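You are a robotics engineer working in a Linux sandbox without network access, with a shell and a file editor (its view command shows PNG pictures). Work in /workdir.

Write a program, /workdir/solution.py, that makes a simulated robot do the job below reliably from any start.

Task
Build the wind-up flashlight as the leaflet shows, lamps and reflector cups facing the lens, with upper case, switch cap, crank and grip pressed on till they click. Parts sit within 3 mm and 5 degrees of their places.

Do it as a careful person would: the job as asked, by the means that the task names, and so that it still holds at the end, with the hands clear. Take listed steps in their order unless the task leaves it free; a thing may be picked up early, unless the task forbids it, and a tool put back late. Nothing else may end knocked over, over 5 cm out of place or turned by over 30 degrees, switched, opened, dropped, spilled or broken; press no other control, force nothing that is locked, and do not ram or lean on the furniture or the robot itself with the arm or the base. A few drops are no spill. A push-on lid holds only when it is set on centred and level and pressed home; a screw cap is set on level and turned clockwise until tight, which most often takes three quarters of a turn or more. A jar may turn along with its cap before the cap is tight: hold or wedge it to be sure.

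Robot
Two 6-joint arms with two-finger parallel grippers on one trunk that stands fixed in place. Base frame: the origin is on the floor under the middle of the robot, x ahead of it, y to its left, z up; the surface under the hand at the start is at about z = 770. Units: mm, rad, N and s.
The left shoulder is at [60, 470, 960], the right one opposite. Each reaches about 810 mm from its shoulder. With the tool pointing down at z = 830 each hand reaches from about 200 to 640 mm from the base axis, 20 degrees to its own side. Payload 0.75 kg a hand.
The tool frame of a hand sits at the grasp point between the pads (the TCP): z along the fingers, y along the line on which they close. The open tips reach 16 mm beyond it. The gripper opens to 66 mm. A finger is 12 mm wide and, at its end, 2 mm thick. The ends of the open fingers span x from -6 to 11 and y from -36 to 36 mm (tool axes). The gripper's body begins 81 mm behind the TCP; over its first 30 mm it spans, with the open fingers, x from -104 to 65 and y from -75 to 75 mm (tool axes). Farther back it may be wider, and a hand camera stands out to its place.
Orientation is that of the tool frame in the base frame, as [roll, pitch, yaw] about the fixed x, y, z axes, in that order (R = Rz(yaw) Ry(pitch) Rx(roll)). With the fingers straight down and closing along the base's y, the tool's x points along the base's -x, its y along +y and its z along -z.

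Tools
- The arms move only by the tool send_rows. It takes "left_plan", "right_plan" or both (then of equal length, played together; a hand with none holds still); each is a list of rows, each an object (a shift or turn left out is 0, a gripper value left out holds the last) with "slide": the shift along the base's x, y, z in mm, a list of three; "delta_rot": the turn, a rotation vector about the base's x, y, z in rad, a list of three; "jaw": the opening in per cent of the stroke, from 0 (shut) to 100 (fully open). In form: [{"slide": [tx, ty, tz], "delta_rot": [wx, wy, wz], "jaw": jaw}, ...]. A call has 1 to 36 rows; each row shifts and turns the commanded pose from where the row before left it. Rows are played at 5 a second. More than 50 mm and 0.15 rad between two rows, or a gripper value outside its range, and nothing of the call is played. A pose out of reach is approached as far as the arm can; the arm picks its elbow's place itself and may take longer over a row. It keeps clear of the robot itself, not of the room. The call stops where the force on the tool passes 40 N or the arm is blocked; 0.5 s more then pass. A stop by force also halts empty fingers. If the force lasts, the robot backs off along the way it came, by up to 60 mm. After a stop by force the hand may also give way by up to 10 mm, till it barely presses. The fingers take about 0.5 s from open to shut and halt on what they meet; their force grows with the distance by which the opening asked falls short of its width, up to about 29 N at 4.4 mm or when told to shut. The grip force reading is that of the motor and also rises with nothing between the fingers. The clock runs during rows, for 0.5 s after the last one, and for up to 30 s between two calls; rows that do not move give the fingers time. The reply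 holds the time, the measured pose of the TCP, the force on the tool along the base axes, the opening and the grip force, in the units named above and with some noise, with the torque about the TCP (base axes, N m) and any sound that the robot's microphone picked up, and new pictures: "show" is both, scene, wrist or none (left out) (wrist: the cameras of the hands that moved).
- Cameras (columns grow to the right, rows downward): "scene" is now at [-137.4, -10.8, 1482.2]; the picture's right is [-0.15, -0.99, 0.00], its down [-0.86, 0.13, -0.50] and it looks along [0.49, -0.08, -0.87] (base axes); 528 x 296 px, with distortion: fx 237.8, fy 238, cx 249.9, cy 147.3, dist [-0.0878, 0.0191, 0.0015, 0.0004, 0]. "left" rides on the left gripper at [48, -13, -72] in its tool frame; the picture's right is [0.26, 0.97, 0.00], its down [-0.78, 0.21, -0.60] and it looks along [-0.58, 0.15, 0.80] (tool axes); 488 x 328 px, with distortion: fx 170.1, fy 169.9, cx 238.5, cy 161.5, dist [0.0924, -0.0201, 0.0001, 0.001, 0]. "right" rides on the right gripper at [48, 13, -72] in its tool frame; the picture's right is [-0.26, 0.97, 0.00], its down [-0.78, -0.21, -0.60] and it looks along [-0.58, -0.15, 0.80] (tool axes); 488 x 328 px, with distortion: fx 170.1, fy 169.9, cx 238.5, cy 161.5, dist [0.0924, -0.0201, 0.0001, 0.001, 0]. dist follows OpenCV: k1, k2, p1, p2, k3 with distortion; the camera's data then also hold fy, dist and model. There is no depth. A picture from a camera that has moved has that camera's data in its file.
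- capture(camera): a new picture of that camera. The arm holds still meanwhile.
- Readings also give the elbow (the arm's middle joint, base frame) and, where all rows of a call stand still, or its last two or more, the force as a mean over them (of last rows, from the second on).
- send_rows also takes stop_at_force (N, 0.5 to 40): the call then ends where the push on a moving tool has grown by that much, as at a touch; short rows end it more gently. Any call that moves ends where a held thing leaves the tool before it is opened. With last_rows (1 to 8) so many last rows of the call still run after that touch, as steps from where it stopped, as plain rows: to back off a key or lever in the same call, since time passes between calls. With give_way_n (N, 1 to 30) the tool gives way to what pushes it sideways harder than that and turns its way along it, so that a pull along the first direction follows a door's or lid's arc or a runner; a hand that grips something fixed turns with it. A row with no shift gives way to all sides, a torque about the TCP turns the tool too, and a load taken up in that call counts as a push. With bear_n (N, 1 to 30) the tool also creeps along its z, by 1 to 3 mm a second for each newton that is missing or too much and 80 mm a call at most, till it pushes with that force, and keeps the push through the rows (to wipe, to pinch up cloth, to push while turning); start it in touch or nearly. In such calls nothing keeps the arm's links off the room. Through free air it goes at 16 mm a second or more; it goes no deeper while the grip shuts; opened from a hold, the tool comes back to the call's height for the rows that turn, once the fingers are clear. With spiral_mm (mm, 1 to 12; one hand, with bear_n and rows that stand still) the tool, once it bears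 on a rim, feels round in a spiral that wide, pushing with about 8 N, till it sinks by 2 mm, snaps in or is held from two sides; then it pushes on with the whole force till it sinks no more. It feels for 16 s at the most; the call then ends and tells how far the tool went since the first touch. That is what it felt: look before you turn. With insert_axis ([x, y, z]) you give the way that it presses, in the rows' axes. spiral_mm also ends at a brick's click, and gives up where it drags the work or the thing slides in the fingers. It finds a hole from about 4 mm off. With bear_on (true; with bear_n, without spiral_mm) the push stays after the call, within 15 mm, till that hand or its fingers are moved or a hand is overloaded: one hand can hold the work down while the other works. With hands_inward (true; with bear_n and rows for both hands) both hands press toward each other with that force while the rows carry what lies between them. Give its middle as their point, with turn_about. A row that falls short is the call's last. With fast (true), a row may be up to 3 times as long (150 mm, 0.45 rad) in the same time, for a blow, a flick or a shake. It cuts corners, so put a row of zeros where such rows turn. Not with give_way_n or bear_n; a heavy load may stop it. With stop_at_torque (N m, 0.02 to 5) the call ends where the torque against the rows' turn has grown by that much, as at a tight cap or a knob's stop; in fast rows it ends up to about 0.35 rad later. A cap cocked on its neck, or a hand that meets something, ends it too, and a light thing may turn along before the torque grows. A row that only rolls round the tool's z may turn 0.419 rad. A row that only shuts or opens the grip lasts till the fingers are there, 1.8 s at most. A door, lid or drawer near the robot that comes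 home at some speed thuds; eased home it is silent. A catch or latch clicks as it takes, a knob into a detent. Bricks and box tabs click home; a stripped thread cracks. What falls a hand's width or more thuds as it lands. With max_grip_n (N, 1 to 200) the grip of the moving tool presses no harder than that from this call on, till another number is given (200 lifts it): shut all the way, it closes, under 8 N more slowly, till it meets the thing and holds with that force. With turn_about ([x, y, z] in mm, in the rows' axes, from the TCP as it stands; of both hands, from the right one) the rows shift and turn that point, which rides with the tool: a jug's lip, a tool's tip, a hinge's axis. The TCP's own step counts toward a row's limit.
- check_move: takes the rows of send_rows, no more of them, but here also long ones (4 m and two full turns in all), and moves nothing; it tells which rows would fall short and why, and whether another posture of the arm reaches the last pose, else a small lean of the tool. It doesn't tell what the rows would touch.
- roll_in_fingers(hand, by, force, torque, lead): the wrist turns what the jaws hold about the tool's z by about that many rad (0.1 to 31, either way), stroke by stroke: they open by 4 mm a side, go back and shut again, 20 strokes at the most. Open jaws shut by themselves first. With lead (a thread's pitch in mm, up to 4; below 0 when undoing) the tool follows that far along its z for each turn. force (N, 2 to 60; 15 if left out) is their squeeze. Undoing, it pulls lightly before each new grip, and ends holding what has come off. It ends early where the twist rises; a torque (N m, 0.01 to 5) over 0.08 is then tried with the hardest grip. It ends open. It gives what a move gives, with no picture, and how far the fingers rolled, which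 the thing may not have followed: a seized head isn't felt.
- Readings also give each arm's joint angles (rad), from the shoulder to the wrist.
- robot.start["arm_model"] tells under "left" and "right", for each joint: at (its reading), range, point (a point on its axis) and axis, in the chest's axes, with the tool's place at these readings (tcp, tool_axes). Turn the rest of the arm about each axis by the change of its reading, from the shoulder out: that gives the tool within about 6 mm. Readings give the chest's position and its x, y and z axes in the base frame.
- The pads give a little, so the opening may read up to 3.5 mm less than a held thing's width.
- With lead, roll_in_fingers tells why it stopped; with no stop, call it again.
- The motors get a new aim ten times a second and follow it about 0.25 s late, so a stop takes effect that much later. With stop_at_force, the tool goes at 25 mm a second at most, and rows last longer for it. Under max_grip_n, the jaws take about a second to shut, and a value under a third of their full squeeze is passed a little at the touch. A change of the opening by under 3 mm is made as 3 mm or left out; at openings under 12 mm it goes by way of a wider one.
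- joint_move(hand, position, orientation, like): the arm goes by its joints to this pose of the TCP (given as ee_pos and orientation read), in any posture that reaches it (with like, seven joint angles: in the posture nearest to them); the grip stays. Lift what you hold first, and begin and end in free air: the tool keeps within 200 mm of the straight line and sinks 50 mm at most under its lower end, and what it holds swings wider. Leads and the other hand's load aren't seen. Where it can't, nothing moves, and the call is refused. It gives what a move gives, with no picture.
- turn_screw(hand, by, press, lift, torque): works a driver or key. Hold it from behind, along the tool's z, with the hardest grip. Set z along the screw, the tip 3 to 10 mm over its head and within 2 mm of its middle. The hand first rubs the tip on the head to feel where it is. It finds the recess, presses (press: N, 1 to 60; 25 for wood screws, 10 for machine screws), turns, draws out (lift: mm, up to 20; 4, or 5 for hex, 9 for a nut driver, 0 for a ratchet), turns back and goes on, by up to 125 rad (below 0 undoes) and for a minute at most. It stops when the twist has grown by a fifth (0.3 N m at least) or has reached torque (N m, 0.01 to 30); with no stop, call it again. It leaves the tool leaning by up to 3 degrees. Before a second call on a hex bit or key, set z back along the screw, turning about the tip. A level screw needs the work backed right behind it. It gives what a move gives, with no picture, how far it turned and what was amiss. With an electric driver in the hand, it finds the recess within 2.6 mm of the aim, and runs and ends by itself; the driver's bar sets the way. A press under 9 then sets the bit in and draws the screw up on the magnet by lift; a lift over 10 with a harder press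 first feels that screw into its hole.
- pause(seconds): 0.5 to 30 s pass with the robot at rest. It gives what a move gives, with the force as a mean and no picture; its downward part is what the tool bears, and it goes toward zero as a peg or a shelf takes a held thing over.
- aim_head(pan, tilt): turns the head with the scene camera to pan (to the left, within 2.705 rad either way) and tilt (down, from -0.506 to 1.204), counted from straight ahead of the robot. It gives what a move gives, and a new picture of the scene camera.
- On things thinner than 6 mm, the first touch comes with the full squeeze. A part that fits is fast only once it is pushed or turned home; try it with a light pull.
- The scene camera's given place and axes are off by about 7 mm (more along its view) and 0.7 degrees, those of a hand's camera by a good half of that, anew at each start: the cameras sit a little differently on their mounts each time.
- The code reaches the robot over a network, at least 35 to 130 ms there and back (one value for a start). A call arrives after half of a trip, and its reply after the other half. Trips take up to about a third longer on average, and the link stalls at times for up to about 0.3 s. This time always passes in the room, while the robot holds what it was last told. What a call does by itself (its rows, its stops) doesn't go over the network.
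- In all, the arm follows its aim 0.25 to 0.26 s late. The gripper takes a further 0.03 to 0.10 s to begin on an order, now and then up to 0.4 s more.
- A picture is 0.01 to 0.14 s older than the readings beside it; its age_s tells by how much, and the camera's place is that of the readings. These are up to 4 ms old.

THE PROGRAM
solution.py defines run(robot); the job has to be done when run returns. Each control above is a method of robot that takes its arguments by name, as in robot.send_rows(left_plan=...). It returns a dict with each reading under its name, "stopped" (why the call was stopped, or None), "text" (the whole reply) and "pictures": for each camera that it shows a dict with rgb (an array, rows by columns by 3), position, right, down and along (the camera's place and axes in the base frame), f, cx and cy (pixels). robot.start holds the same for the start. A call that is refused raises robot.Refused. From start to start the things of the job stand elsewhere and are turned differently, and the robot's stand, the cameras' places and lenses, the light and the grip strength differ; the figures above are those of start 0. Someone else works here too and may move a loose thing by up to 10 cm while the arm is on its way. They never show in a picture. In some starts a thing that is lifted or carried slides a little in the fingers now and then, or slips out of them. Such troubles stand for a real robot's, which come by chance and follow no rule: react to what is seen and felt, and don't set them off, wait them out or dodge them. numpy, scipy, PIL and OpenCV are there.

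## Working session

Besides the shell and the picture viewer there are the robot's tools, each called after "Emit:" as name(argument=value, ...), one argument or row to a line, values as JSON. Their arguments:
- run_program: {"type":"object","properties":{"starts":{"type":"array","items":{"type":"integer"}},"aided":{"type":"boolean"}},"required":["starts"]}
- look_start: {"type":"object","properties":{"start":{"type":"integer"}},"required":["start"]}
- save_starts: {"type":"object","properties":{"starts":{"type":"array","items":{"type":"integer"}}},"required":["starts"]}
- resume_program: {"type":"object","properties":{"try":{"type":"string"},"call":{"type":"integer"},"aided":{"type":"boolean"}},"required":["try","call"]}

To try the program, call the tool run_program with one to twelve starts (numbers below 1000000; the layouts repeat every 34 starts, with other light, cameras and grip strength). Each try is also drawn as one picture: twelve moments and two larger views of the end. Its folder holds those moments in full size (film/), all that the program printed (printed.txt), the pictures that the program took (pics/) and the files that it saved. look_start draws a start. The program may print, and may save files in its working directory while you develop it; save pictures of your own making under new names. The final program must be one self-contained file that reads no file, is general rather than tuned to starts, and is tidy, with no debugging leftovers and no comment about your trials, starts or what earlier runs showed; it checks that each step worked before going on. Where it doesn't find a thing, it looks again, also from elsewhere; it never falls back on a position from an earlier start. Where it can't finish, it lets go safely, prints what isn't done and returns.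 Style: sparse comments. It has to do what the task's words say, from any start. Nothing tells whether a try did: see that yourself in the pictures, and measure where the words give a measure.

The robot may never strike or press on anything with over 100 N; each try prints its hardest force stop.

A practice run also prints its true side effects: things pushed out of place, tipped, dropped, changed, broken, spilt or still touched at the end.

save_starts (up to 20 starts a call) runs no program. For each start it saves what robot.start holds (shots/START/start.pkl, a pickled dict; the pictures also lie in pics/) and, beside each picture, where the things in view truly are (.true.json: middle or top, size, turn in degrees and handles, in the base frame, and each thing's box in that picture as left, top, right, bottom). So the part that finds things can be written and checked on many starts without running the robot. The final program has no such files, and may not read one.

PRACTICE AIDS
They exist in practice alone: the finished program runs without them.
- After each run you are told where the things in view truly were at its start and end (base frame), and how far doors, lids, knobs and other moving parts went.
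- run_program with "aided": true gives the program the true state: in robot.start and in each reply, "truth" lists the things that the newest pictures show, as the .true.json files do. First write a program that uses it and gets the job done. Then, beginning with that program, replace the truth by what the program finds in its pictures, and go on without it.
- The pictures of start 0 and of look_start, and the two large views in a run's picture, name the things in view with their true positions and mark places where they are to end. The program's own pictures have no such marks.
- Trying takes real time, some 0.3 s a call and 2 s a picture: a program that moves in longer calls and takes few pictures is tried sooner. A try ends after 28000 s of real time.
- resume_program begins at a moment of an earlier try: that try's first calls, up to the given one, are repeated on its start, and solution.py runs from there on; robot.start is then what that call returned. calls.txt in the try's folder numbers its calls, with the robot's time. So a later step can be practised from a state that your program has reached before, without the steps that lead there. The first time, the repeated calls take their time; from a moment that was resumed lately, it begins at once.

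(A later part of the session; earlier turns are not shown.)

Emit:
run_program(
  starts=[41,46,63,64,49,43,34,55,58,66],
  aided=true,
)

```text
start 41: the program ran to its end; ended at 797 s after 377 calls; force stops 0; side effects: none; picture: runs/035_start41/film.png
truly, at the start (base frame, mm): dynamo middle [406.0, 177.0, 791.0], turned 98.0 degrees; storage cell middle [631.0, 13.0, 780.0], turned 65.0 degrees; storage cell middle [572.0, 334.0, 780.0], turned 137.0 degrees; small gear middle [536.0, 208.0, 788.0], turned -78.0 degrees; middle gear middle [463.0, 129.0, 786.0], turned 22.0 degrees; drive gear middle [502.0, 283.0, 792.0], turned 77.0 degrees; lamp board middle [570.0, -115.0, 794.0], turned -90.0 degrees; triple reflector middle [644.0, -250.0, 776.0], turned -27.0 degrees; front lens middle [570.0, -175.0, 794.0], turned -90.0 degrees; upper case middle [460.0, 20.0, 792.0], turned -90.0 degrees; switch cap middle [569.0, -85.0, 783.0], turned 41.0 degrees; winding crank middle [435.0, -87.0, 786.0], turned 15.0 degrees; crank grip middle [408.0, -27.0, 786.0], turned -6.0 degrees; assembly board middle [510.0, 20.0, 779.0], turned -90.0 degrees; lower case middle [570.0, 20.0, 796.0], turned -90.0 degrees; new white battery middle [412.0, 430.0, 798.0], turned 147.0 degrees
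truly, at the end (base frame, mm): dynamo middle [563.0, 94.0, 795.0], turned -142.0 degrees; storage cell middle [631.0, 13.0, 780.0], turned 65.0 degrees; storage cell middle [575.0, 12.0, 795.0], turned -143.0 degrees; small gear middle [529.0, 229.0, 788.0], turned -77.0 degrees; middle gear middle [457.0, 149.0, 786.0], turned 22.0 degrees; drive gear middle [494.0, 303.0, 792.0], turned 78.0 degrees; lamp board middle [566.0, -94.0, 794.0], turned -89.0 degrees; triple reflector middle [644.0, -250.0, 776.0], turned -27.0 degrees; front lens middle [566.0, -154.0, 794.0], turned -89.0 degrees; upper case middle [455.0, 40.0, 792.0], turned -89.0 degrees; switch cap middle [565.0, -64.0, 783.0], turned 41.0 degrees; winding crank middle [431.0, -68.0, 786.0], turned 15.0 degrees; battery stand middle [430.0, 475.0, 781.0], turned -90.0 degrees
truly, parts that move: test key slides from 0 (shut) to 2 (open) mm: -0 at the start, -0 to -0 on the way, -0 at the end
second cell: the fingers are blocked
second cell: the fingers are blocked
second cell: the fingers are blocked
second cell: the fingers are blocked
second cell: the second cell is no longer there
second cell: the fingers are blocked
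second cell: the second cell cannot be grasped
second cell: the second cell cannot be grasped
second cell: the fingers are blocked
second cell: the second cell cannot be grasped
second cell: the second cell cannot be grasped
second cell: the second cell cannot be grasped
second cell: the second cell cannot be grasped
second cell: the fingers are blocked
second cell: the fingers are blocked
second cell: the fingers are blocked
Stopped: the second cell does not go into its place. Not mounted: second cell, small gear, middle gear, drive gear, lamp board, reflector, lens, upper case, switch ca
dyna:43 firs:49 calls 377 real 913 cpu 113

start 46: the program ran to its end; ended at 1833 s after 899 calls; force stops 0; side effects: none; picture: runs/035_start46/film.png
truly, at the start (base frame, mm): dynamo middle [483.0, -39.0, 791.0], turned -178.0 degrees; storage cell middle [419.0, -10.0, 789.0], turned -50.0 degrees; storage cell middle [589.0, 198.0, 789.0], turned -2.0 degrees; small gear middle [549.0, 248.0, 779.0], turned 150.0 degrees; middle gear middle [411.0, 181.0, 786.0], turned 155.0 degrees; drive gear middle [554.0, 61.0, 792.0], turned -135.0 degrees; lamp board middle [570.0, -215.0, 794.0], turned -90.0 degrees; triple reflector middle [634.0, -51.0, 785.0], turned 10.0 degrees; front lens middle [570.0, -275.0, 794.0], turned -90.0 degrees; upper case middle [451.0, -145.0, 792.0], turned -48.0 degrees; switch cap middle [617.0, -371.0, 774.0], turned 172.0 degrees; winding crank middle [644.0, -232.0, 779.0], turned -88.0 degrees; crank grip middle [469.0, -280.0, 786.0], turned -24.0 degrees; assembly board middle [510.0, -80.0, 779.0], turned -90.0 degrees; new white battery middle [412.0, 330.0, 798.0], turned 147.0 degrees; dead battery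 middle [448.0, 330.0, 798.0], turned 147.0 degrees
truly, at the end (base frame, mm): dynamo middle [570.0, -27.0, 795.0], turned 153.0 degrees; small gear middle [570.0, -47.0, 805.0], turned 44.0 degrees; middle gear middle [570.0, -71.0, 808.0], turned 136.0 degrees; drive gear middle [570.0, -98.0, 818.0], turned -116.0 degrees; lamp board middle [570.0, -129.0, 798.0], turned -89.0 degrees; triple reflector middle [569.0, -139.0, 798.0], turned -90.0 degrees; upper case middle [570.0, -79.0, 812.0], turned -90.0 degrees; winding crank middle [571.0, -122.0, 833.0], turned 91.0 degrees; crank grip middle [571.0, -150.0, 843.0], turned -95.0 degrees; new white battery middle [412.0, 420.0, 798.0], turned 147.0 degrees; new white battery middle [412.0, 375.0, 798.0], turned 147.0 degrees; new white battery middle [412.0, 330.0, 798.0], turned 147.0 degrees; battery stand middle [430.0, 375.0, 781.0], turned -90.0 degrees; test battery box middle [692.0, -430.0, 791.0], turned -95.0 degrees
truly, parts that move: test key slides from 0 (shut) to 2 (open) mm: -0 at the start, -0 to -0 on the way, -0 at the end
The flashlight is built.
dyna:53 firs:44 seco:99 smal:49 midd:84 driv:63 lamp:52 refl:88 lens:50 uppe:54 swit:52 cran:96 grip:52 calls 899 real 1940 cpu 166

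start 63: the program ran to its end; ended at 1848 s after 744 calls; force stops 0; side effects: none; picture: runs/035_start63/film.png
truly, at the start (base frame, mm): dynamo middle [603.0, 191.0, 791.0], turned 179.0 degrees; storage cell middle [421.0, 243.0, 789.0], turned -86.0 degrees; storage cell middle [564.0, 237.0, 789.0], turned -7.0 degrees; small gear middle [571.0, 365.0, 779.0], turned -108.0 degrees; middle gear middle [454.0, 353.0, 785.0], turned 39.0 degrees; drive gear middle [490.0, 278.0, 792.0], turned 58.0 degrees; lamp board middle [570.0, -65.0, 794.0], turned -90.0 degrees; triple reflector middle [420.0, -67.0, 794.0], turned -3.0 degrees; front lens middle [570.0, -125.0, 794.0], turned -90.0 degrees; upper case middle [439.0, 118.0, 792.0], turned 78.0 degrees; switch cap middle [450.0, -16.0, 783.0], turned -143.0 degrees; winding crank middle [502.0, -125.0, 786.0], turned -125.0 degrees; crank grip middle [538.0, -195.0, 786.0], turned -7.0 degrees; assembly board middle [510.0, 70.0, 779.0], turned -90.0 degrees; lower case middle [570.0, 70.0, 796.0], turned -90.0 degrees; new white battery middle [412.0, 480.0, 798.0], turned 147.0 degrees
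truly, at the end (base frame, mm): dynamo middle [571.0, 123.0, 795.0], turned 179.0 degrees; storage cell middle [586.0, 36.0, 793.0], turned 101.0 degrees; small gear middle [571.0, 102.0, 805.0], turned 122.0 degrees; middle gear middle [571.0, 78.0, 808.0], turned -68.0 degrees; drive gear middle [570.0, 53.0, 818.0], turned -80.0 degrees; lamp board middle [570.0, 20.0, 798.0], turned -90.0 degrees; triple reflector middle [572.0, 10.0, 798.0], turned -90.0 degrees; front lens middle [569.0, -1.0, 806.0], turned -90.0 degrees; upper case middle [439.0, 118.0, 792.0], turned 78.0 degrees; switch cap middle [450.0, -16.0, 783.0], turned -142.0 degrees; winding crank middle [502.0, -125.0, 786.0], turned -125.0 degrees; crank grip middle [539.0, -195.0, 786.0], turned -27.0 degrees; battery stand middle [430.0, 525.0, 781.0], turned -90.0 degrees
truly, parts that move: grey torch zoom head slides from 0 (shut) to 14 (open) mm: 0 at the start, 0 to 0 on the way, 0 at the end; test key slides from 0 (shut) to 2 (open) mm: -0 at the start, -0 to -0 on the way, -0 at the end
Stopped: the lens was not found. Not mounted: lens, upper case, switch cap, crank, grip
dyna:53 firs:51 seco:48 smal:50 midd:56 driv:49 lamp:49 refl:53 calls 744 real 1750 cpu 205

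start 64: the program ran to its end; ended at 1620 s after 838 calls; force stops 0; side effects: none; picture: runs/035_start64/film.png
truly, at the start (base frame, mm): dynamo middle [252.0, 97.0, 791.0], turned -37.0 degrees; storage cell middle [293.0, 175.0, 789.0], turned 163.0 degrees; storage cell middle [379.0, 242.0, 789.0], turned 160.0 degrees; small gear middle [446.0, 249.0, 788.0], turned 78.0 degrees; middle gear middle [367.0, 194.0, 786.0], turned 139.0 degrees; drive gear middle [467.0, 359.0, 789.0], turned -141.0 degrees; lamp board middle [420.0, -65.0, 794.0], turned -90.0 degrees; triple reflector middle [264.0, -103.0, 794.0], turned -116.0 degrees; front lens middle [420.0, -125.0, 794.0], turned -90.0 degrees; upper case middle [310.0, 70.0, 792.0], turned -90.0 degrees; switch cap middle [444.0, -152.0, 783.0], turned 161.0 degrees; winding crank middle [495.0, -110.0, 777.0], turned -122.0 degrees; crank grip middle [374.0, -60.0, 786.0], turned -14.0 degrees; assembly board middle [360.0, 70.0, 779.0], turned -90.0 degrees; lower case middle [420.0, 70.0, 796.0], turned -90.0 degrees; flat battery box middle [558.0, -135.0, 791.0], turned -81.0 degrees
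truly, at the end (base frame, mm): upper case middle [420.0, 71.0, 812.0], turned -90.0 degrees; switch cap middle [420.0, 19.0, 824.0], turned 179.0 degrees; winding crank middle [423.0, 27.0, 833.0], turned 93.0 degrees; crank grip middle [424.0, -1.0, 843.0], turned 146.0 degrees; battery stand middle [280.0, 525.0, 781.0], turned -90.0 degrees; rechargeable battery middle [561.0, -449.0, 779.0], turned -14.0 degrees; rechargeable battery box middle [575.0, -416.0, 791.0], turned -104.0 degrees; rechargeable battery middle [576.0, -440.0, 779.0], turned 168.0 degrees; test battery box middle [542.0, -280.0, 791.0], turned -95.0 degrees; sponge middle [565.0, -530.0, 786.0]; rechargeable battery middle [578.0, -391.0, 779.0], turned -38.0 degrees; tail cap middle [680.0, -535.0, 867.0], turned -90.0 degrees; torch middle [680.0, -535.0, 822.0], turned -90.0 degrees; assembly board middle [360.0, 70.0, 779.0], turned -90.0 degrees; flashlight leaflet middle [612.0, 160.0, 903.0], turned -89.0 degrees; lower case middle [420.0, 71.0, 796.0], turned -90.0 degrees
truly, parts that move: test key slides from 0 (shut) to 2 (open) mm: -0 at the start, -0 to -0 on the way, -0 at the end
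The flashlight is built.
dyna:47 firs:46 seco:51 smal:41 midd:43 driv:46 lamp:58 refl:69 lens:53 uppe:62 swit:56 cran:149 grip:54 calls 838 real 1776 cpu 167

start 49: the program ran to its end; ended at 3561 s after 1491 calls; force stops 0; side effects: none; picture: runs/035_start49/film.png
truly, at the start (base frame, mm): dynamo middle [536.0, -33.0, 791.0], turned -9.0 degrees; storage cell middle [482.0, 180.0, 789.0], turned 124.0 degrees; storage cell middle [475.0, 334.0, 789.0], turned 100.0 degrees; small gear middle [548.0, 308.0, 788.0], turned -137.0 degrees; middle gear middle [587.0, 145.0, 781.0], turned -99.0 degrees; drive gear middle [403.0, 349.0, 792.0], turned 165.0 degrees; lamp board middle [520.0, -65.0, 794.0], turned -90.0 degrees; triple reflector middle [404.0, 15.0, 794.0], turned -81.0 degrees; front lens middle [520.0, -125.0, 794.0], turned -90.0 degrees; upper case middle [390.0, 130.0, 792.0], turned -104.0 degrees; switch cap middle [436.0, -20.0, 783.0], turned 66.0 degrees; winding crank middle [497.0, -180.0, 786.0], turned -114.0 degrees; crank grip middle [353.0, -200.0, 786.0], turned -178.0 degrees; assembly board middle [460.0, 70.0, 779.0], turned -90.0 degrees; lower case middle [520.0, 70.0, 796.0], turned -90.0 degrees; new white battery middle [362.0, 480.0, 798.0], turned 147.0 degrees
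truly, at the end (base frame, mm): drive gear middle [519.0, 52.0, 818.0], turned 82.0 degrees; upper case middle [520.0, 70.0, 812.0], turned -91.0 degrees; switch cap middle [519.0, 18.0, 824.0], turned 73.0 degrees; winding crank middle [516.0, 27.0, 833.0], turned 86.0 degrees; crank grip middle [495.0, -41.0, 786.0], turned -160.0 degrees; new white battery middle [362.0, 480.0, 798.0], turned 147.0 degrees; new white battery middle [362.0, 525.0, 798.0], turned 147.0 degrees; dead battery middle [398.0, 480.0, 798.0], turned 147.0 degrees; dead battery middle [398.0, 525.0, 798.0], turned 147.0 degrees; new white battery middle [362.0, 570.0, 798.0], turned 147.0 degrees; battery stand middle [380.0, 525.0, 781.0], turned -90.0 degrees; dead battery middle [398.0, 570.0, 798.0], turned 147.0 degrees; test battery box middle [642.0, -280.0, 791.0], turned -95.0 degrees; rechargeable battery box middle [675.0, -416.0, 791.0], turned -104.0 degrees; sponge middle [665.0, -530.0, 786.0]
truly, parts that move: test key slides from 0 (shut) to 2 (open) mm: -0 at the start, -0 to -0 on the way, -0 at the end
lamp board: the hand does not get there
lamp board: the hand does not get there
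grip: the hand does not get there
grip: the hand does not get there
grip: the hand does not get there
grip: the fingers are blocked
grip: the hand does not get there
grip: the hand does not get there
grip: the hand does not get there
Stopped: the grip was not found. Not mounted: grip
dyna:51 firs:48 seco:55 smal:52 midd:51 driv:53 lamp:139 refl:58 lens:51 uppe:94 swit:59 cran:282 calls 1491 real 3397 cpu 368

start 43: the program ran to its end; ended at 1920 s after 744 calls; force stops 0; side effects: none; picture: runs/035_start43/film.png
truly, at the start (base frame, mm): dynamo middle [394.0, 331.0, 791.0], turned -176.0 degrees; storage cell middle [418.0, 224.0, 789.0], turned 126.0 degrees; storage cell middle [421.0, 436.0, 780.0], turned -12.0 degrees; small gear middle [443.0, 290.0, 788.0], turned -165.0 degrees; middle gear middle [529.0, 356.0, 783.0], turned -71.0 degrees; drive gear middle [527.0, 276.0, 790.0], turned 101.0 degrees; lamp board middle [470.0, -15.0, 794.0], turned -90.0 degrees; triple reflector middle [414.0, -121.0, 794.0], turned 106.0 degrees; front lens middle [470.0, -75.0, 794.0], turned -90.0 degrees; upper case middle [360.0, 120.0, 792.0], turned -90.0 degrees; switch cap middle [419.0, -181.0, 774.0], turned 63.0 degrees; winding crank middle [333.0, -169.0, 782.0], turned -160.0 degrees; new white battery middle [312.0, 530.0, 798.0], turned 147.0 degrees; dead battery middle [348.0, 530.0, 798.0], turned 147.0 degrees; new white battery middle [312.0, 575.0, 798.0], turned 147.0 degrees; dead battery middle [348.0, 575.0, 798.0], turned 147.0 degrees
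truly, at the end (base frame, mm): dynamo middle [470.0, 173.0, 795.0], turned 161.0 degrees; small gear middle [471.0, 152.0, 805.0], turned 178.0 degrees; middle gear middle [471.0, 129.0, 808.0], turned -8.0 degrees; drive gear middle [471.0, 103.0, 818.0], turned 93.0 degrees; triple reflector middle [472.0, 60.0, 798.0], turned -90.0 degrees; front lens middle [470.0, -75.0, 794.0], turned -90.0 degrees; upper case middle [360.0, 120.0, 792.0], turned -90.0 degrees; switch cap middle [419.0, -181.0, 774.0], turned 63.0 degrees; winding crank middle [333.0, -169.0, 782.0], turned -160.0 degrees; new white battery middle [312.0, 530.0, 798.0], turned 147.0 degrees; dead battery middle [348.0, 530.0, 798.0], turned 147.0 degrees; new white battery middle [312.0, 575.0, 798.0], turned 147.0 degrees; dead battery middle [348.0, 575.0, 798.0], turned 147.0 degrees; battery stand middle [330.0, 575.0, 781.0], turned -90.0 degrees; new white battery middle [312.0, 620.0, 798.0], turned 147.0 degrees; dead battery middle [348.0, 620.0, 798.0], turned 147.0 degrees
truly, parts that move: test key slides from 0 (shut) to 2 (open) mm: -0 at the start, -0 to -0 on the way, -0 at the end
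Stopped: the reflector was not found. Not mounted: reflector, lens, upper case, switch cap, crank, grip
dyna:47 firs:45 seco:50 smal:51 midd:53 driv:50 lamp:59 calls 744 real 1950 cpu 284

start 34: the program ran to its end; ended at 1690 s after 881 calls; force stops 0; side effects: none; picture: runs/035_start34/film.png
truly, at the start (base frame, mm): dynamo middle [303.0, 185.0, 791.0], turned 111.0 degrees; storage cell middle [359.0, 199.0, 789.0], turned 135.0 degrees; storage cell middle [383.0, 251.0, 789.0], turned -106.0 degrees; small gear middle [444.0, 388.0, 779.0], turned -43.0 degrees; middle gear middle [345.0, 366.0, 781.0], turned 5.0 degrees; drive gear middle [274.0, 279.0, 792.0], turned -115.0 degrees; lamp board middle [420.0, -65.0, 794.0], turned -90.0 degrees; triple reflector middle [496.0, -178.0, 776.0], turned 14.0 degrees; front lens middle [420.0, -125.0, 794.0], turned -90.0 degrees; upper case middle [310.0, 70.0, 792.0], turned -90.0 degrees; switch cap middle [267.0, -205.0, 783.0], turned -155.0 degrees; winding crank middle [259.0, -77.0, 786.0], turned 79.0 degrees; crank grip middle [323.0, -48.0, 786.0], turned 54.0 degrees; assembly board middle [360.0, 70.0, 779.0], turned -90.0 degrees; lower case middle [420.0, 70.0, 796.0], turned -90.0 degrees; flat battery box middle [558.0, -135.0, 791.0], turned -81.0 degrees
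truly, at the end (base frame, mm): upper case middle [420.0, 69.0, 812.0], turned -90.0 degrees; switch cap middle [419.0, 17.0, 824.0], turned 125.0 degrees; winding crank middle [420.0, 26.0, 833.0], turned 91.0 degrees; crank grip middle [421.0, -2.0, 843.0], turned 149.0 degrees; battery stand middle [280.0, 525.0, 781.0], turned -90.0 degrees; untested alkaline battery middle [542.0, -306.0, 779.0], turned 17.0 degrees; rechargeable battery middle [561.0, -449.0, 779.0], turned -14.0 degrees; test battery box middle [542.0, -280.0, 791.0], turned -95.0 degrees; rechargeable battery box middle [575.0, -416.0, 791.0], turned -104.0 degrees; rechargeable battery middle [576.0, -440.0, 779.0], turned 168.0 degrees; rechargeable battery middle [578.0, -391.0, 779.0], turned -38.0 degrees; sponge middle [565.0, -530.0, 786.0]; tail cap middle [680.0, -535.0, 867.0], turned -90.0 degrees; flashlight leaflet middle [602.0, 180.0, 903.0], turned -91.0 degrees; flat battery box middle [559.0, -135.0, 791.0], turned -81.0 degrees; torch middle [680.0, -535.0, 822.0], turned -90.0 degrees
truly, parts that move: test key slides from 0 (shut) to 2 (open) mm: -0 at the start, -0 to -0 on the way, -0 at the end
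The flashlight is built.
dyna:47 firs:41 seco:47 smal:55 midd:49 driv:46 lamp:55 refl:89 lens:61 uppe:118 swit:53 cran:99 grip:58 calls 881 real 1954 cpu 185

start 55: the program ran to its end; ended at 1811 s after 725 calls; force stops 0; side effects: none; picture: runs/035_start55/film.png
truly, at the start (base frame, mm): dynamo middle [480.0, -255.0, 786.0], turned 82.0 degrees; storage cell middle [328.0, 213.0, 780.0], turned 82.0 degrees; storage cell middle [377.0, 177.0, 789.0], turned -36.0 degrees; small gear middle [451.0, 106.0, 788.0], turned 35.0 degrees; middle gear middle [265.0, 83.0, 786.0], turned -6.0 degrees; drive gear middle [322.0, 91.0, 792.0], turned -177.0 degrees; lamp board middle [420.0, -215.0, 794.0], turned -90.0 degrees; triple reflector middle [368.0, -243.0, 794.0], turned -110.0 degrees; front lens middle [420.0, -275.0, 794.0], turned -90.0 degrees; upper case middle [307.0, -60.0, 792.0], turned -119.0 degrees; switch cap middle [432.0, -374.0, 774.0], turned 153.0 degrees; winding crank middle [326.0, -342.0, 786.0], turned -46.0 degrees; crank grip middle [442.0, -340.0, 786.0], turned 162.0 degrees; test battery box middle [542.0, -430.0, 791.0], turned -95.0 degrees; untested alkaline battery middle [539.0, -417.0, 779.0], turned 157.0 degrees; untested alkaline battery middle [550.0, -395.0, 779.0], turned -3.0 degrees
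truly, at the end (base frame, mm): dynamo middle [421.0, -27.0, 795.0], turned 159.0 degrees; storage cell middle [436.0, -113.0, 793.0], turned 18.0 degrees; storage cell middle [405.0, -113.0, 793.0], turned -110.0 degrees; small gear middle [421.0, -48.0, 805.0], turned 43.0 degrees; middle gear middle [420.0, -71.0, 808.0], turned -34.0 degrees; drive gear middle [421.0, -97.0, 818.0], turned 179.0 degrees; lamp board middle [421.0, -125.0, 803.0], turned -90.0 degrees; triple reflector middle [368.0, -243.0, 794.0], turned -110.0 degrees; front lens middle [420.0, -275.0, 794.0], turned -90.0 degrees; upper case middle [307.0, -60.0, 792.0], turned -119.0 degrees; switch cap middle [432.0, -374.0, 774.0], turned 153.0 degrees; winding crank middle [326.0, -342.0, 786.0], turned -46.0 degrees; crank grip middle [442.0, -338.0, 786.0], turned 76.0 degrees; battery stand middle [280.0, 375.0, 781.0], turned -90.0 degrees; test battery box middle [542.0, -430.0, 791.0], turned -95.0 degrees; untested alkaline battery middle [539.0, -417.0, 779.0], turned 157.0 degrees
truly, parts that move: test key slides from 0 (shut) to 2 (open) mm: -0 at the start, -0 to -0 on the way, -0 at the end
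lamp board: the place cannot be seen
Stopped: the lamp board was not found. Not mounted: lamp board, reflector, lens, upper case, switch cap, crank, grip
dyna:54 firs:88 seco:84 smal:55 midd:53 driv:47 calls 725 real 1842 cpu 249

start 58: the program ran to its end; ended at 1617 s after 829 calls; force stops 0; side effects: none; picture: runs/035_start58/film.png
truly, at the start (base frame, mm): dynamo middle [351.0, 245.0, 791.0], turned -98.0 degrees; storage cell middle [300.0, 314.0, 780.0], turned 79.0 degrees; storage cell middle [434.0, 296.0, 789.0], turned -92.0 degrees; small gear middle [411.0, 353.0, 779.0], turned -74.0 degrees; middle gear middle [374.0, 140.0, 786.0], turned -68.0 degrees; drive gear middle [288.0, 221.0, 792.0], turned 167.0 degrees; lamp board middle [420.0, -115.0, 794.0], turned -90.0 degrees; triple reflector middle [366.0, 18.0, 794.0], turned -20.0 degrees; front lens middle [420.0, -175.0, 794.0], turned -90.0 degrees; upper case middle [310.0, 20.0, 792.0], turned -90.0 degrees; switch cap middle [329.0, -160.0, 783.0], turned -118.0 degrees; winding crank middle [400.0, -280.0, 778.0], turned -8.0 degrees; crank grip middle [407.0, -220.0, 786.0], turned -160.0 degrees; assembly board middle [360.0, 20.0, 779.0], turned -90.0 degrees; lower case middle [420.0, 20.0, 796.0], turned -90.0 degrees; flat battery box middle [558.0, -185.0, 791.0], turned -81.0 degrees
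truly, at the end (base frame, mm): upper case middle [420.0, 21.0, 812.0], turned -90.0 degrees; switch cap middle [420.0, -31.0, 824.0], turned -117.0 degrees; winding crank middle [422.0, -22.0, 833.0], turned 93.0 degrees; battery stand middle [280.0, 475.0, 781.0], turned -90.0 degrees; untested alkaline battery middle [542.0, -356.0, 779.0], turned 17.0 degrees; test battery box middle [542.0, -330.0, 791.0], turned -95.0 degrees; untested alkaline battery middle [539.0, -317.0, 779.0], turned 157.0 degrees; rechargeable battery middle [561.0, -499.0, 779.0], turned -14.0 degrees; rechargeable battery box middle [575.0, -466.0, 791.0], turned -104.0 degrees; rechargeable battery middle [578.0, -441.0, 779.0], turned -38.0 degrees; rechargeable battery middle [576.0, -490.0, 779.0], turned 168.0 degrees; sponge middle [565.0, -580.0, 786.0]; flat battery box middle [558.0, -185.0, 791.0], turned -81.0 degrees; tail cap middle [680.0, -585.0, 867.0], turned -90.0 degrees
truly, parts that move: test key slides from 0 (shut) to 2 (open) mm: -0 at the start, -0 to -0 on the way, -0 at the end
The flashlight is built.
dyna:50 firs:45 seco:47 smal:51 midd:43 driv:56 lamp:54 refl:56 lens:46 uppe:63 swit:55 cran:147 grip:54 calls 829 real 1714 cpu 160

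start 66: the program ran to its end; ended at 2034 s after 1040 calls; force stops 1, the hardest at 40 N; side effects: none; picture: runs/035_start66/film.png
truly, at the start (base frame, mm): dynamo middle [406.0, 202.0, 791.0], turned -67.0 degrees; storage cell middle [353.0, 129.0, 789.0], turned 84.0 degrees; storage cell middle [557.0, 223.0, 789.0], turned -65.0 degrees; small gear middle [494.0, 151.0, 788.0], turned 164.0 degrees; middle gear middle [580.0, -109.0, 782.0], turned 90.0 degrees; drive gear middle [421.0, 91.0, 792.0], turned 93.0 degrees; lamp board middle [520.0, -165.0, 794.0], turned -90.0 degrees; triple reflector middle [585.0, -148.0, 791.0], turned -89.0 degrees; front lens middle [520.0, -225.0, 794.0], turned -90.0 degrees; upper case middle [404.0, -64.0, 792.0], turned 93.0 degrees; winding crank middle [575.0, -284.0, 782.0], turned -81.0 degrees; assembly board middle [460.0, -30.0, 779.0], turned -90.0 degrees; lower case middle [520.0, -30.0, 796.0], turned -90.0 degrees; new white battery middle [362.0, 380.0, 798.0], turned 147.0 degrees; new white battery middle [362.0, 425.0, 798.0], turned 147.0 degrees; dead battery middle [398.0, 425.0, 798.0], turned 147.0 degrees
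truly, at the end (base frame, mm): storage cell middle [506.0, -63.0, 793.0], turned 10.0 degrees; small gear middle [521.0, 3.0, 805.0], turned -173.0 degrees; middle gear middle [521.0, -21.0, 808.0], turned 169.0 degrees; drive gear middle [521.0, -48.0, 818.0], turned 81.0 degrees; upper case middle [521.0, -29.0, 812.0], turned -90.0 degrees; winding crank middle [521.0, -72.0, 833.0], turned 90.0 degrees; battery stand middle [380.0, 425.0, 781.0], turned -90.0 degrees; test battery box middle [642.0, -380.0, 791.0], turned -95.0 degrees; untested alkaline battery middle [650.0, -345.0, 779.0], turned -3.0 degrees
truly, parts that move: test key slides from 0 (shut) to 2 (open) mm: -0 at the start, -0 to -0 on the way, -0 at the end
The flashlight is built.
dyna:50 firs:83 seco:52 smal:61 midd:58 driv:55 lamp:50 refl:91 lens:53 uppe:146 swit:84 cran:136 grip:57 calls 1040 real 2358 cpu 192
```

```bash
cd /workdir; ls; wc -l src/*.py rig.py
```

```text
__pycache__
bench.pkl
boot.py
calib_bench.py
calib_bench2.py
calib_case.py
calib_finger.py
calib_parts.py
case_cal.pkl
crops.py
dev.py
ed.py
findcase.py
kin.py
kinfit.py
layouts.json
lib0.py
lint.py
lv.py
mat.py
mont.py
off.py
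pics
pm.py
rig.py
runs
shots
solution.py
src
src_032
src_ctx6
src_old
start0
t1.py
t10.py
t11.py
t12.py
t13.py
t14.py
t15.py
t16.py
t17.py
t18.py
t19.py
t2.py
t20.py
t21.py
t22.py
t23.py
t24.py
t25.py
t26.py
t27.py
t28.py
t29.py
t3.py
t30.py
t31.py
t32.py
t33.py
t34.py
t35.py
t36.py
t37.py
t38.py
t39.py
t4.py
t40.py
t41.py
t42.py
t43.py
t44.py
t45.py
t46.py
t5.py
t6.py
t7.py
t8.py
t8b.py
t9.py
tab.py
up.py
v
views.pkl
xp.py
    87 src/a_geom.py
   126 src/b_shape.py
   291 src/c_view.py
   169 src/d_models.py
   120 src/e_kinematics.py
   232 src/f_arm.py
   263 src/g_plan.py
   240 src/h_search.py
   600 src/i_job.py
   165 rig.py
  2293 total
[ctx8] started Dec31 01:48. i_job rewritten (untested at start). harness = rig.py (logs to log.txt, ovN.png, sK.pkl)
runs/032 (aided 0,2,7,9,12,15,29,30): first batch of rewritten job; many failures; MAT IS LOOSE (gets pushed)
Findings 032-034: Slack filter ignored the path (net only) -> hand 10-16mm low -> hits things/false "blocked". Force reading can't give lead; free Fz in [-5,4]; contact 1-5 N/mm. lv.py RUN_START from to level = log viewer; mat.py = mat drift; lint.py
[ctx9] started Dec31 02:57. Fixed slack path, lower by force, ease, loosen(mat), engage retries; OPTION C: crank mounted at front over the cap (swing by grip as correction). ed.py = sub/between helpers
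```

```bash
cd /workdir; ls runs | tail -15; cat lv.py; cat rig.py
```

```text
032_start9
033_start0
033_start15
033_start9
034_start15
035_start34
035_start41
035_start43
035_start46
035_start49
035_start55
035_start58
035_start63
035_start64
035_start66
import sys,re
run=sys.argv[1]; a=int(sys.argv[2]); b=int(sys.argv[3]); lev=int(sys.argv[4]) if len(sys.argv)>4 else 1
import glob
fn=glob.glob('/workdir/runs/%s/log.txt'%run.replace('_','_start'))[0]
last=None; buf=[]
def flush():
    global buf,last
    if buf:
        n=buf[0][0]; 
        if lev>=2: print(n,last,' '.join('%s|%s'%(p,F) for _,p,w,F,t in buf),'w'+buf[-1][2],*[x[4] for x in buf if x[4]])
        elif lev==1 and (last[2:] not in('travel','shot','line','rise','lead_to','settle') or any(x[4] for x in buf)): print(n,last,buf[0][1],'z',' '.join('%s|%s'%(p.split(',')[2],F.split(',')[2]) for _,p,w,F,t in buf),'>',','.join(buf[-1][1].split(',')[:2]),'w'+buf[-1][2],*[x[4] for x in buf if x[4]])
        elif any(x[4] for x in buf): print(n,last,*[x[4] for x in buf if x[4]])
    buf=[]; last=None
for l in open(fn):
    m=re.match(r'\s*(\d+) (.*)',l.rstrip())
    if not m or not a<=int(m[1])<=b: continue
    n,s=m[1],m[2].strip()
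    k=re.match(r'\. (\w \w*) \d+ pad (\S+) w(\S+) F(\S+)\s*(.*)',s)
    if k:
        if k[1]!=last: flush()
        last=k[1]; buf.append((n,k[2],k[3],k[4],k[5].strip()[:150])); continue
    if lev<3 and re.match(r'> (lower|in_hand|close_views|carry|let_go|push|track|inspect|feel)|< (carry|seek|move|in_hand)',s): continue
    if lev<2 and re.match(r'~ (refit_host lower|take_stock|place_view|find)|> (seek|move|insert)|< lower',s): continue
    if lev<1 and s[0]=='~': continue
    flush()
    print(n,re.sub(r' d \S+| y-?\d+\.0','',s)[:170] if lev<3 else s)
flush()
import os; os.environ['OMP_NUM_THREADS']='1'; os.environ['OPENBLAS_NUM_THREADS']='1'
import dev, functools, traceback, resource
from dev import *
cv2.setNumThreads(1)
class G: f=None; depth=0; ims=[]; b=None; robot=None; part=None; low=[]; shots=[]; t0=time.time(); L=None
def log(*a):
    if G.f is None: G.f=open('log.txt','a')
    print('%4d '%(G.robot.n if G.robot else 0)+' '*G.depth+' '.join(str(x) for x in a),file=G.f,flush=True)
def f1(v,d=1): return ','.join('%.*f'%(d,x) for x in np.ravel(v))
def pstr(p):
    if p.pose is None: return p.name+'@None'
    return '%s@%s t%.0f'%(p.name,f1(p.centre),angle(p.pose[:3,2],EZ)/DEG)
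class Count:
    def __init__(s,r,n=0):
        s.r=r; s.n=n; s.start=r.start; s.Refused=r.Refused; s.truth={}
        if n: s.start={**r.start,'pictures':pickle.load(open('/workdir/shots/0/start.pkl','rb'))['pictures']}
    def __getattr__(s,k):
        f=getattr(s.r,k)
        def g(*a,**kw):
            s.n+=1; r=f(*a,**kw)
            if r.get('truth') and r.get('pictures'):
                s.truth={}
                for t in r['truth']: s.truth.setdefault(t['name'],[]).append(t)
            return r
        return g
def true_of(p):
    l=G.robot.truth.get(TNAME.get(p.name),[])
    if not l or G.L is None: return ''
    B=inv(case_of(G.L)); ref=p.centre if p.pose is not None else np.zeros(3)
    t=min(l,key=lambda t:norm(apply(B,t['centre'])-ref))
    return ' TRUE %s t%s y%s'%(f1(apply(B,t['centre'])),t.get('tilt'),t.get('yaw'))
def show(v):
    if isinstance(v,Part): return pstr(v)
    if isinstance(v,Arm): return v.name
    if isinstance(v,np.ndarray) and v.shape==(4,4): return 'T(%s l%.0f)'%(f1(v[:3,3]),min(angle(v[:3,2],EZ),angle(v[:3,2],-EZ))/DEG)
    if isinstance(v,np.ndarray) and v.size<=6: return f1(v)
    if isinstance(v,(bool,np.bool_)): return str(v)
    if isinstance(v,(float,int)): return '%.2f'%v
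    if isinstance(v,Fit): return 'fit(%.2f n%d %s)'%(v.support,v.count,show(v.T))
    if v is None: return '-'
    return '.'
def traced(cls,name,after=None):
    f=getattr(cls,name)
    @functools.wraps(f)
    def g(self,*a,**k):
        log('>',name,*[show(v) for v in a]); G.depth+=1
        try: r=f(self,*a,**k)
        except Exception as e:
            G.depth-=1; log('!',name,repr(e)[:200]); raise
        G.depth-=1
        if r is not None and show(r)!='.' or after: log('<',name,show(r),after(self,*a) if after else '')
        return r
    setattr(cls,name,g)
def state(self,p,*a): return pstr(p)+true_of(p)+(' mis '+f1(p.misplacement()) if p.is_on_case() else '')
for n in 'calibrate survey close_views grasp carry let_go put_down insert engage press move make_room review swing_crank rest_crank withdraw in_hand'.split(): traced(Builder,n)
for n in 'track inspect seek'.split(): traced(Builder,n,state)
traced(Builder,'take_stock',lambda s,*a:'\n'+'\n'.join('        '+pstr(p)+'   was '+(f1(true_part(G.L,p.name)[0]) if G.L is not None and true_part(G.L,p.name)[0] is not None else '?') for p in s.parts))
for n in 'push feel_round'.split(): traced(Arm,n)
traced(Arm,'lower',lambda s,*a:'F%.0f'%s.force)
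traced(Arm,'find_fingers')
_send=Arm.send
def send(self,steps,*a,**o):
    try: return _send(self,steps,*a,**o)
    finally:
        r=self.reply; txt=' | '.join(l[:160] for l in r['text'].split('\n') if l and not l.startswith(('left_','right_','time','chest','head pan','truth','left joints','right joints')))
        fr=sys._getframe(1); names=[]
        while fr.f_code.co_filename.endswith('f_arm.py'): names.append(fr.f_code.co_name); fr=fr.f_back
        log('  .',self.name[0],names[-1] if names else '',len(steps),'pad',f1(apply(self.pose,PAD)),'w%.1f'%self.width,'F'+f1(r[self.name+'_contact_force'],0),txt,('STOP '+r['stopped']) if r['stopped'] else '')
Arm.send=send
def picture(part,fit,view,tag):
    w=max(70,part.kind.radius*2.6*view.f/norm(view.pose[:3,3]-apply(fit.T,part.kind.middle)))
    G.ims.append(overlay(view,[(part.kind.shape,fit.T)],view.see(apply(fit.T,part.kind.middle)),(w,w),160/w,'%d %s %.2f'%(G.robot.n,tag[:6],fit.support),gamma=.75))
    k=(len(G.ims)-1)//60; sheet(G.ims[k*60:],10,'ov%d.png'%k)
    if len(G.ims)%60==0: G.ims[:]=[None]*len(G.ims)
def owner(shape):
    ps=[p for p in G.b.kit.values() if p.kind.shape is shape]
    return ps[0] if ps else None
_hunt=dev.hunt
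def hunt(views,shape,T,info,*a,**k):
    fit=_hunt(views,shape,T,info,*a,**k); p=G.b and owner(shape)
    fr=sys._getframe(1)
    while fr.f_code.co_name in('fit','<listcomp>'): fr=fr.f_back
    c=fr.f_code.co_name
    if p:
        log('  ~',c,p.name,'sup %.2f/%.2f n%d'%(fit.support,p.kind.plain,fit.count),'d',f1(gap(fit.T@shift(*p.kind.middle),T@shift(*p.kind.middle))*U),'at',f1(apply(fit.T,p.kind.middle)),'t%.1f'%(angle(fit.T[:3,2],EZ)/DEG),true_of(G.part) if G.part and G.part.kind is p.kind else '')
        if p.kind is not LOWER_CASE and c!='take_stock': picture(p,fit,views[0],c)
    else: log('  ~',c,'score %.2f'%fit.score,f1(gap(fit.T,T)*U))
    return fit
dev.hunt=hunt
def fitted(name):
    f=getattr(dev,name)
    def g(kind,views,*a,**k):
        r=f(kind,views,*a,**k); fit=r[0] if isinstance(r,tuple) else r; p=owner(kind.shape)
        log('  ~',name,p.name,'none' if fit is None else 'sup %.2f/%.2f n%d at %s t%.0f'%(fit.support,kind.plain,fit.count,f1(apply(fit.T,kind.middle)),angle(fit.T[:3,2],EZ)/DEG),'margin %.2f'%r[1] if isinstance(r,tuple) else '')
        if fit is not None and sys._getframe(1).f_code.co_name=='inspect': picture(p,fit,views[0],name)
        return r
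    setattr(dev,name,g)
for n in 'locate right_way_round find'.split(): fitted(n)
_pv=Builder.place_view
def place_view(self,arm,shot,*a,**k):
    v,s=_pv(self,arm,shot,*a,**k)
    if G.keep:
        pic={**shot[0],'rgb':None}
        pickle.dump(dict(n=G.robot.n,arm=arm.name,shot=(pic,*shot[1:]),png=cv2.imencode('.png',np.asarray(shot[0]['rgb']))[1],pose=v.pose,tool=arm.calibration.tool(shot[1]),mount=arm.mount,gains=arm.gains,score=s,truth=G.robot.truth,parts=[(p.pose,p.built) for p in self.kit.values()],held=self.held and (self.held[0].name,*self.held[1:])),open('views.pkl','ab'))
    return v,s
G.keep=True
_lo=Builder.loosen
def loosen(self,mm):
    if mm>2: log('LOOSEN',mm)
    _lo(self,mm)
Builder.loosen=loosen
Builder.place_view=place_view
def save(b,name):
    st=dict(calls=G.robot.n,L=G.L,parts=[(p.pose,p.built,p.snapped,p.felt) for p in b.kit.values()],active=b.active and b.active.name,arms=[{k:v for k,v in a.__dict__.items() if k not in('robot','calibration','slack','reply')}|dict(cal=a.calibration.__dict__,slack=a.slack.__dict__) for a in b.arms])
    pickle.dump(st,open(name+'.pkl','wb')); log('SAVED',name,G.robot.n)
def load(b,st):
    for p,s in zip(b.kit.values(),st['parts']): p.pose,p.built,p.snapped,p.felt=(*s,False)[:4]
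    for a,d in zip(b.arms,st['arms']):
        a.calibration.__dict__.update(d.pop('cal')); a.slack.__dict__.update(d.pop('slack')); a.__dict__.update(d)
        if a.name==st['active']: b.active=a
_build=Builder.build
def build(self,part):
    save(self,'s%d'%self.parts.index(part)); G.part=part; n=G.robot.n
    log('==== BUILD',part.name,'robot time %.0f'%self.active.time,'real %.0f'%(time.time()-G.t0),'cpu %.0f'%time.process_time(),'MB',resource.getrusage(0).ru_maxrss//1024)
    _build(self,part); log('==== DONE',state(self,part)); G.summary.append('%s:%d'%(part.name.replace(' ','')[:4],G.robot.n-n))
G.summary=[]
Builder.build=build
_rest=Builder.rest_crank
def rest_crank(self): save(self,'s13'); G.part=self.kit['crank']; _rest(self)
Builder.rest_crank=rest_crank
_init=Builder.__init__
def init(self,robot): _init(self,robot); G.b=self
Builder.__init__=init
def _print(*a): log('PRINT',*a); print(*[str(x)[:100] for x in a])
dev.print=_print
def start(robot):
    G.robot=Count(robot)
    if robot.start.get('truth'): G.L=int(truth_of(robot))
    else:
        d=os.getcwd().split('start')[-1].split('/')[0]
        G.L=int(d)%34 if d.isdigit() else None
    log('layout',G.L,os.getcwd())
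    try: dev.run(G.robot)
    except Exception: log(traceback.format_exc()); print(traceback.format_exc()[-600:])
    print(' '.join(G.summary),'calls',G.robot.n,'real %.0f cpu %.0f'%(time.time()-G.t0,time.process_time()))
def resume(robot,fn,body=None):
    st=pickle.load(open(fn,'rb')); G.robot=Count(robot,st['calls']); G.L=st['L']; b=Builder(G.robot); load(b,st)
    try:
        if body: body(b)
        else:
            for p in b.parts:
                if not p.built:
                    if p.kind is UPPER_CASE: b.review()
                    b.build(p)
            b.rest_crank()
    except Exception: log(traceback.format_exc()); print(traceback.format_exc()[-600:])
    b.withdraw()
    print(' '.join(G.summary),'calls',G.robot.n,'real %.0f cpu %.0f'%(time.time()-G.t0,time.process_time()))
def views_of(run):
    f=open('/workdir/runs/%s/views.pkl'%run,'rb'); out=[]
    while True:
        try: out.append(pickle.load(f))
        except EOFError: return out
def view_from(e):
    v=View({**e['shot'][0],'rgb':cv2.imdecode(e['png'],1)},e['gains']); v.pose=e['pose']; v.bodies=[(Shape(fingers(e['shot'][2]),50),inv(e['mount']))]; return v
```

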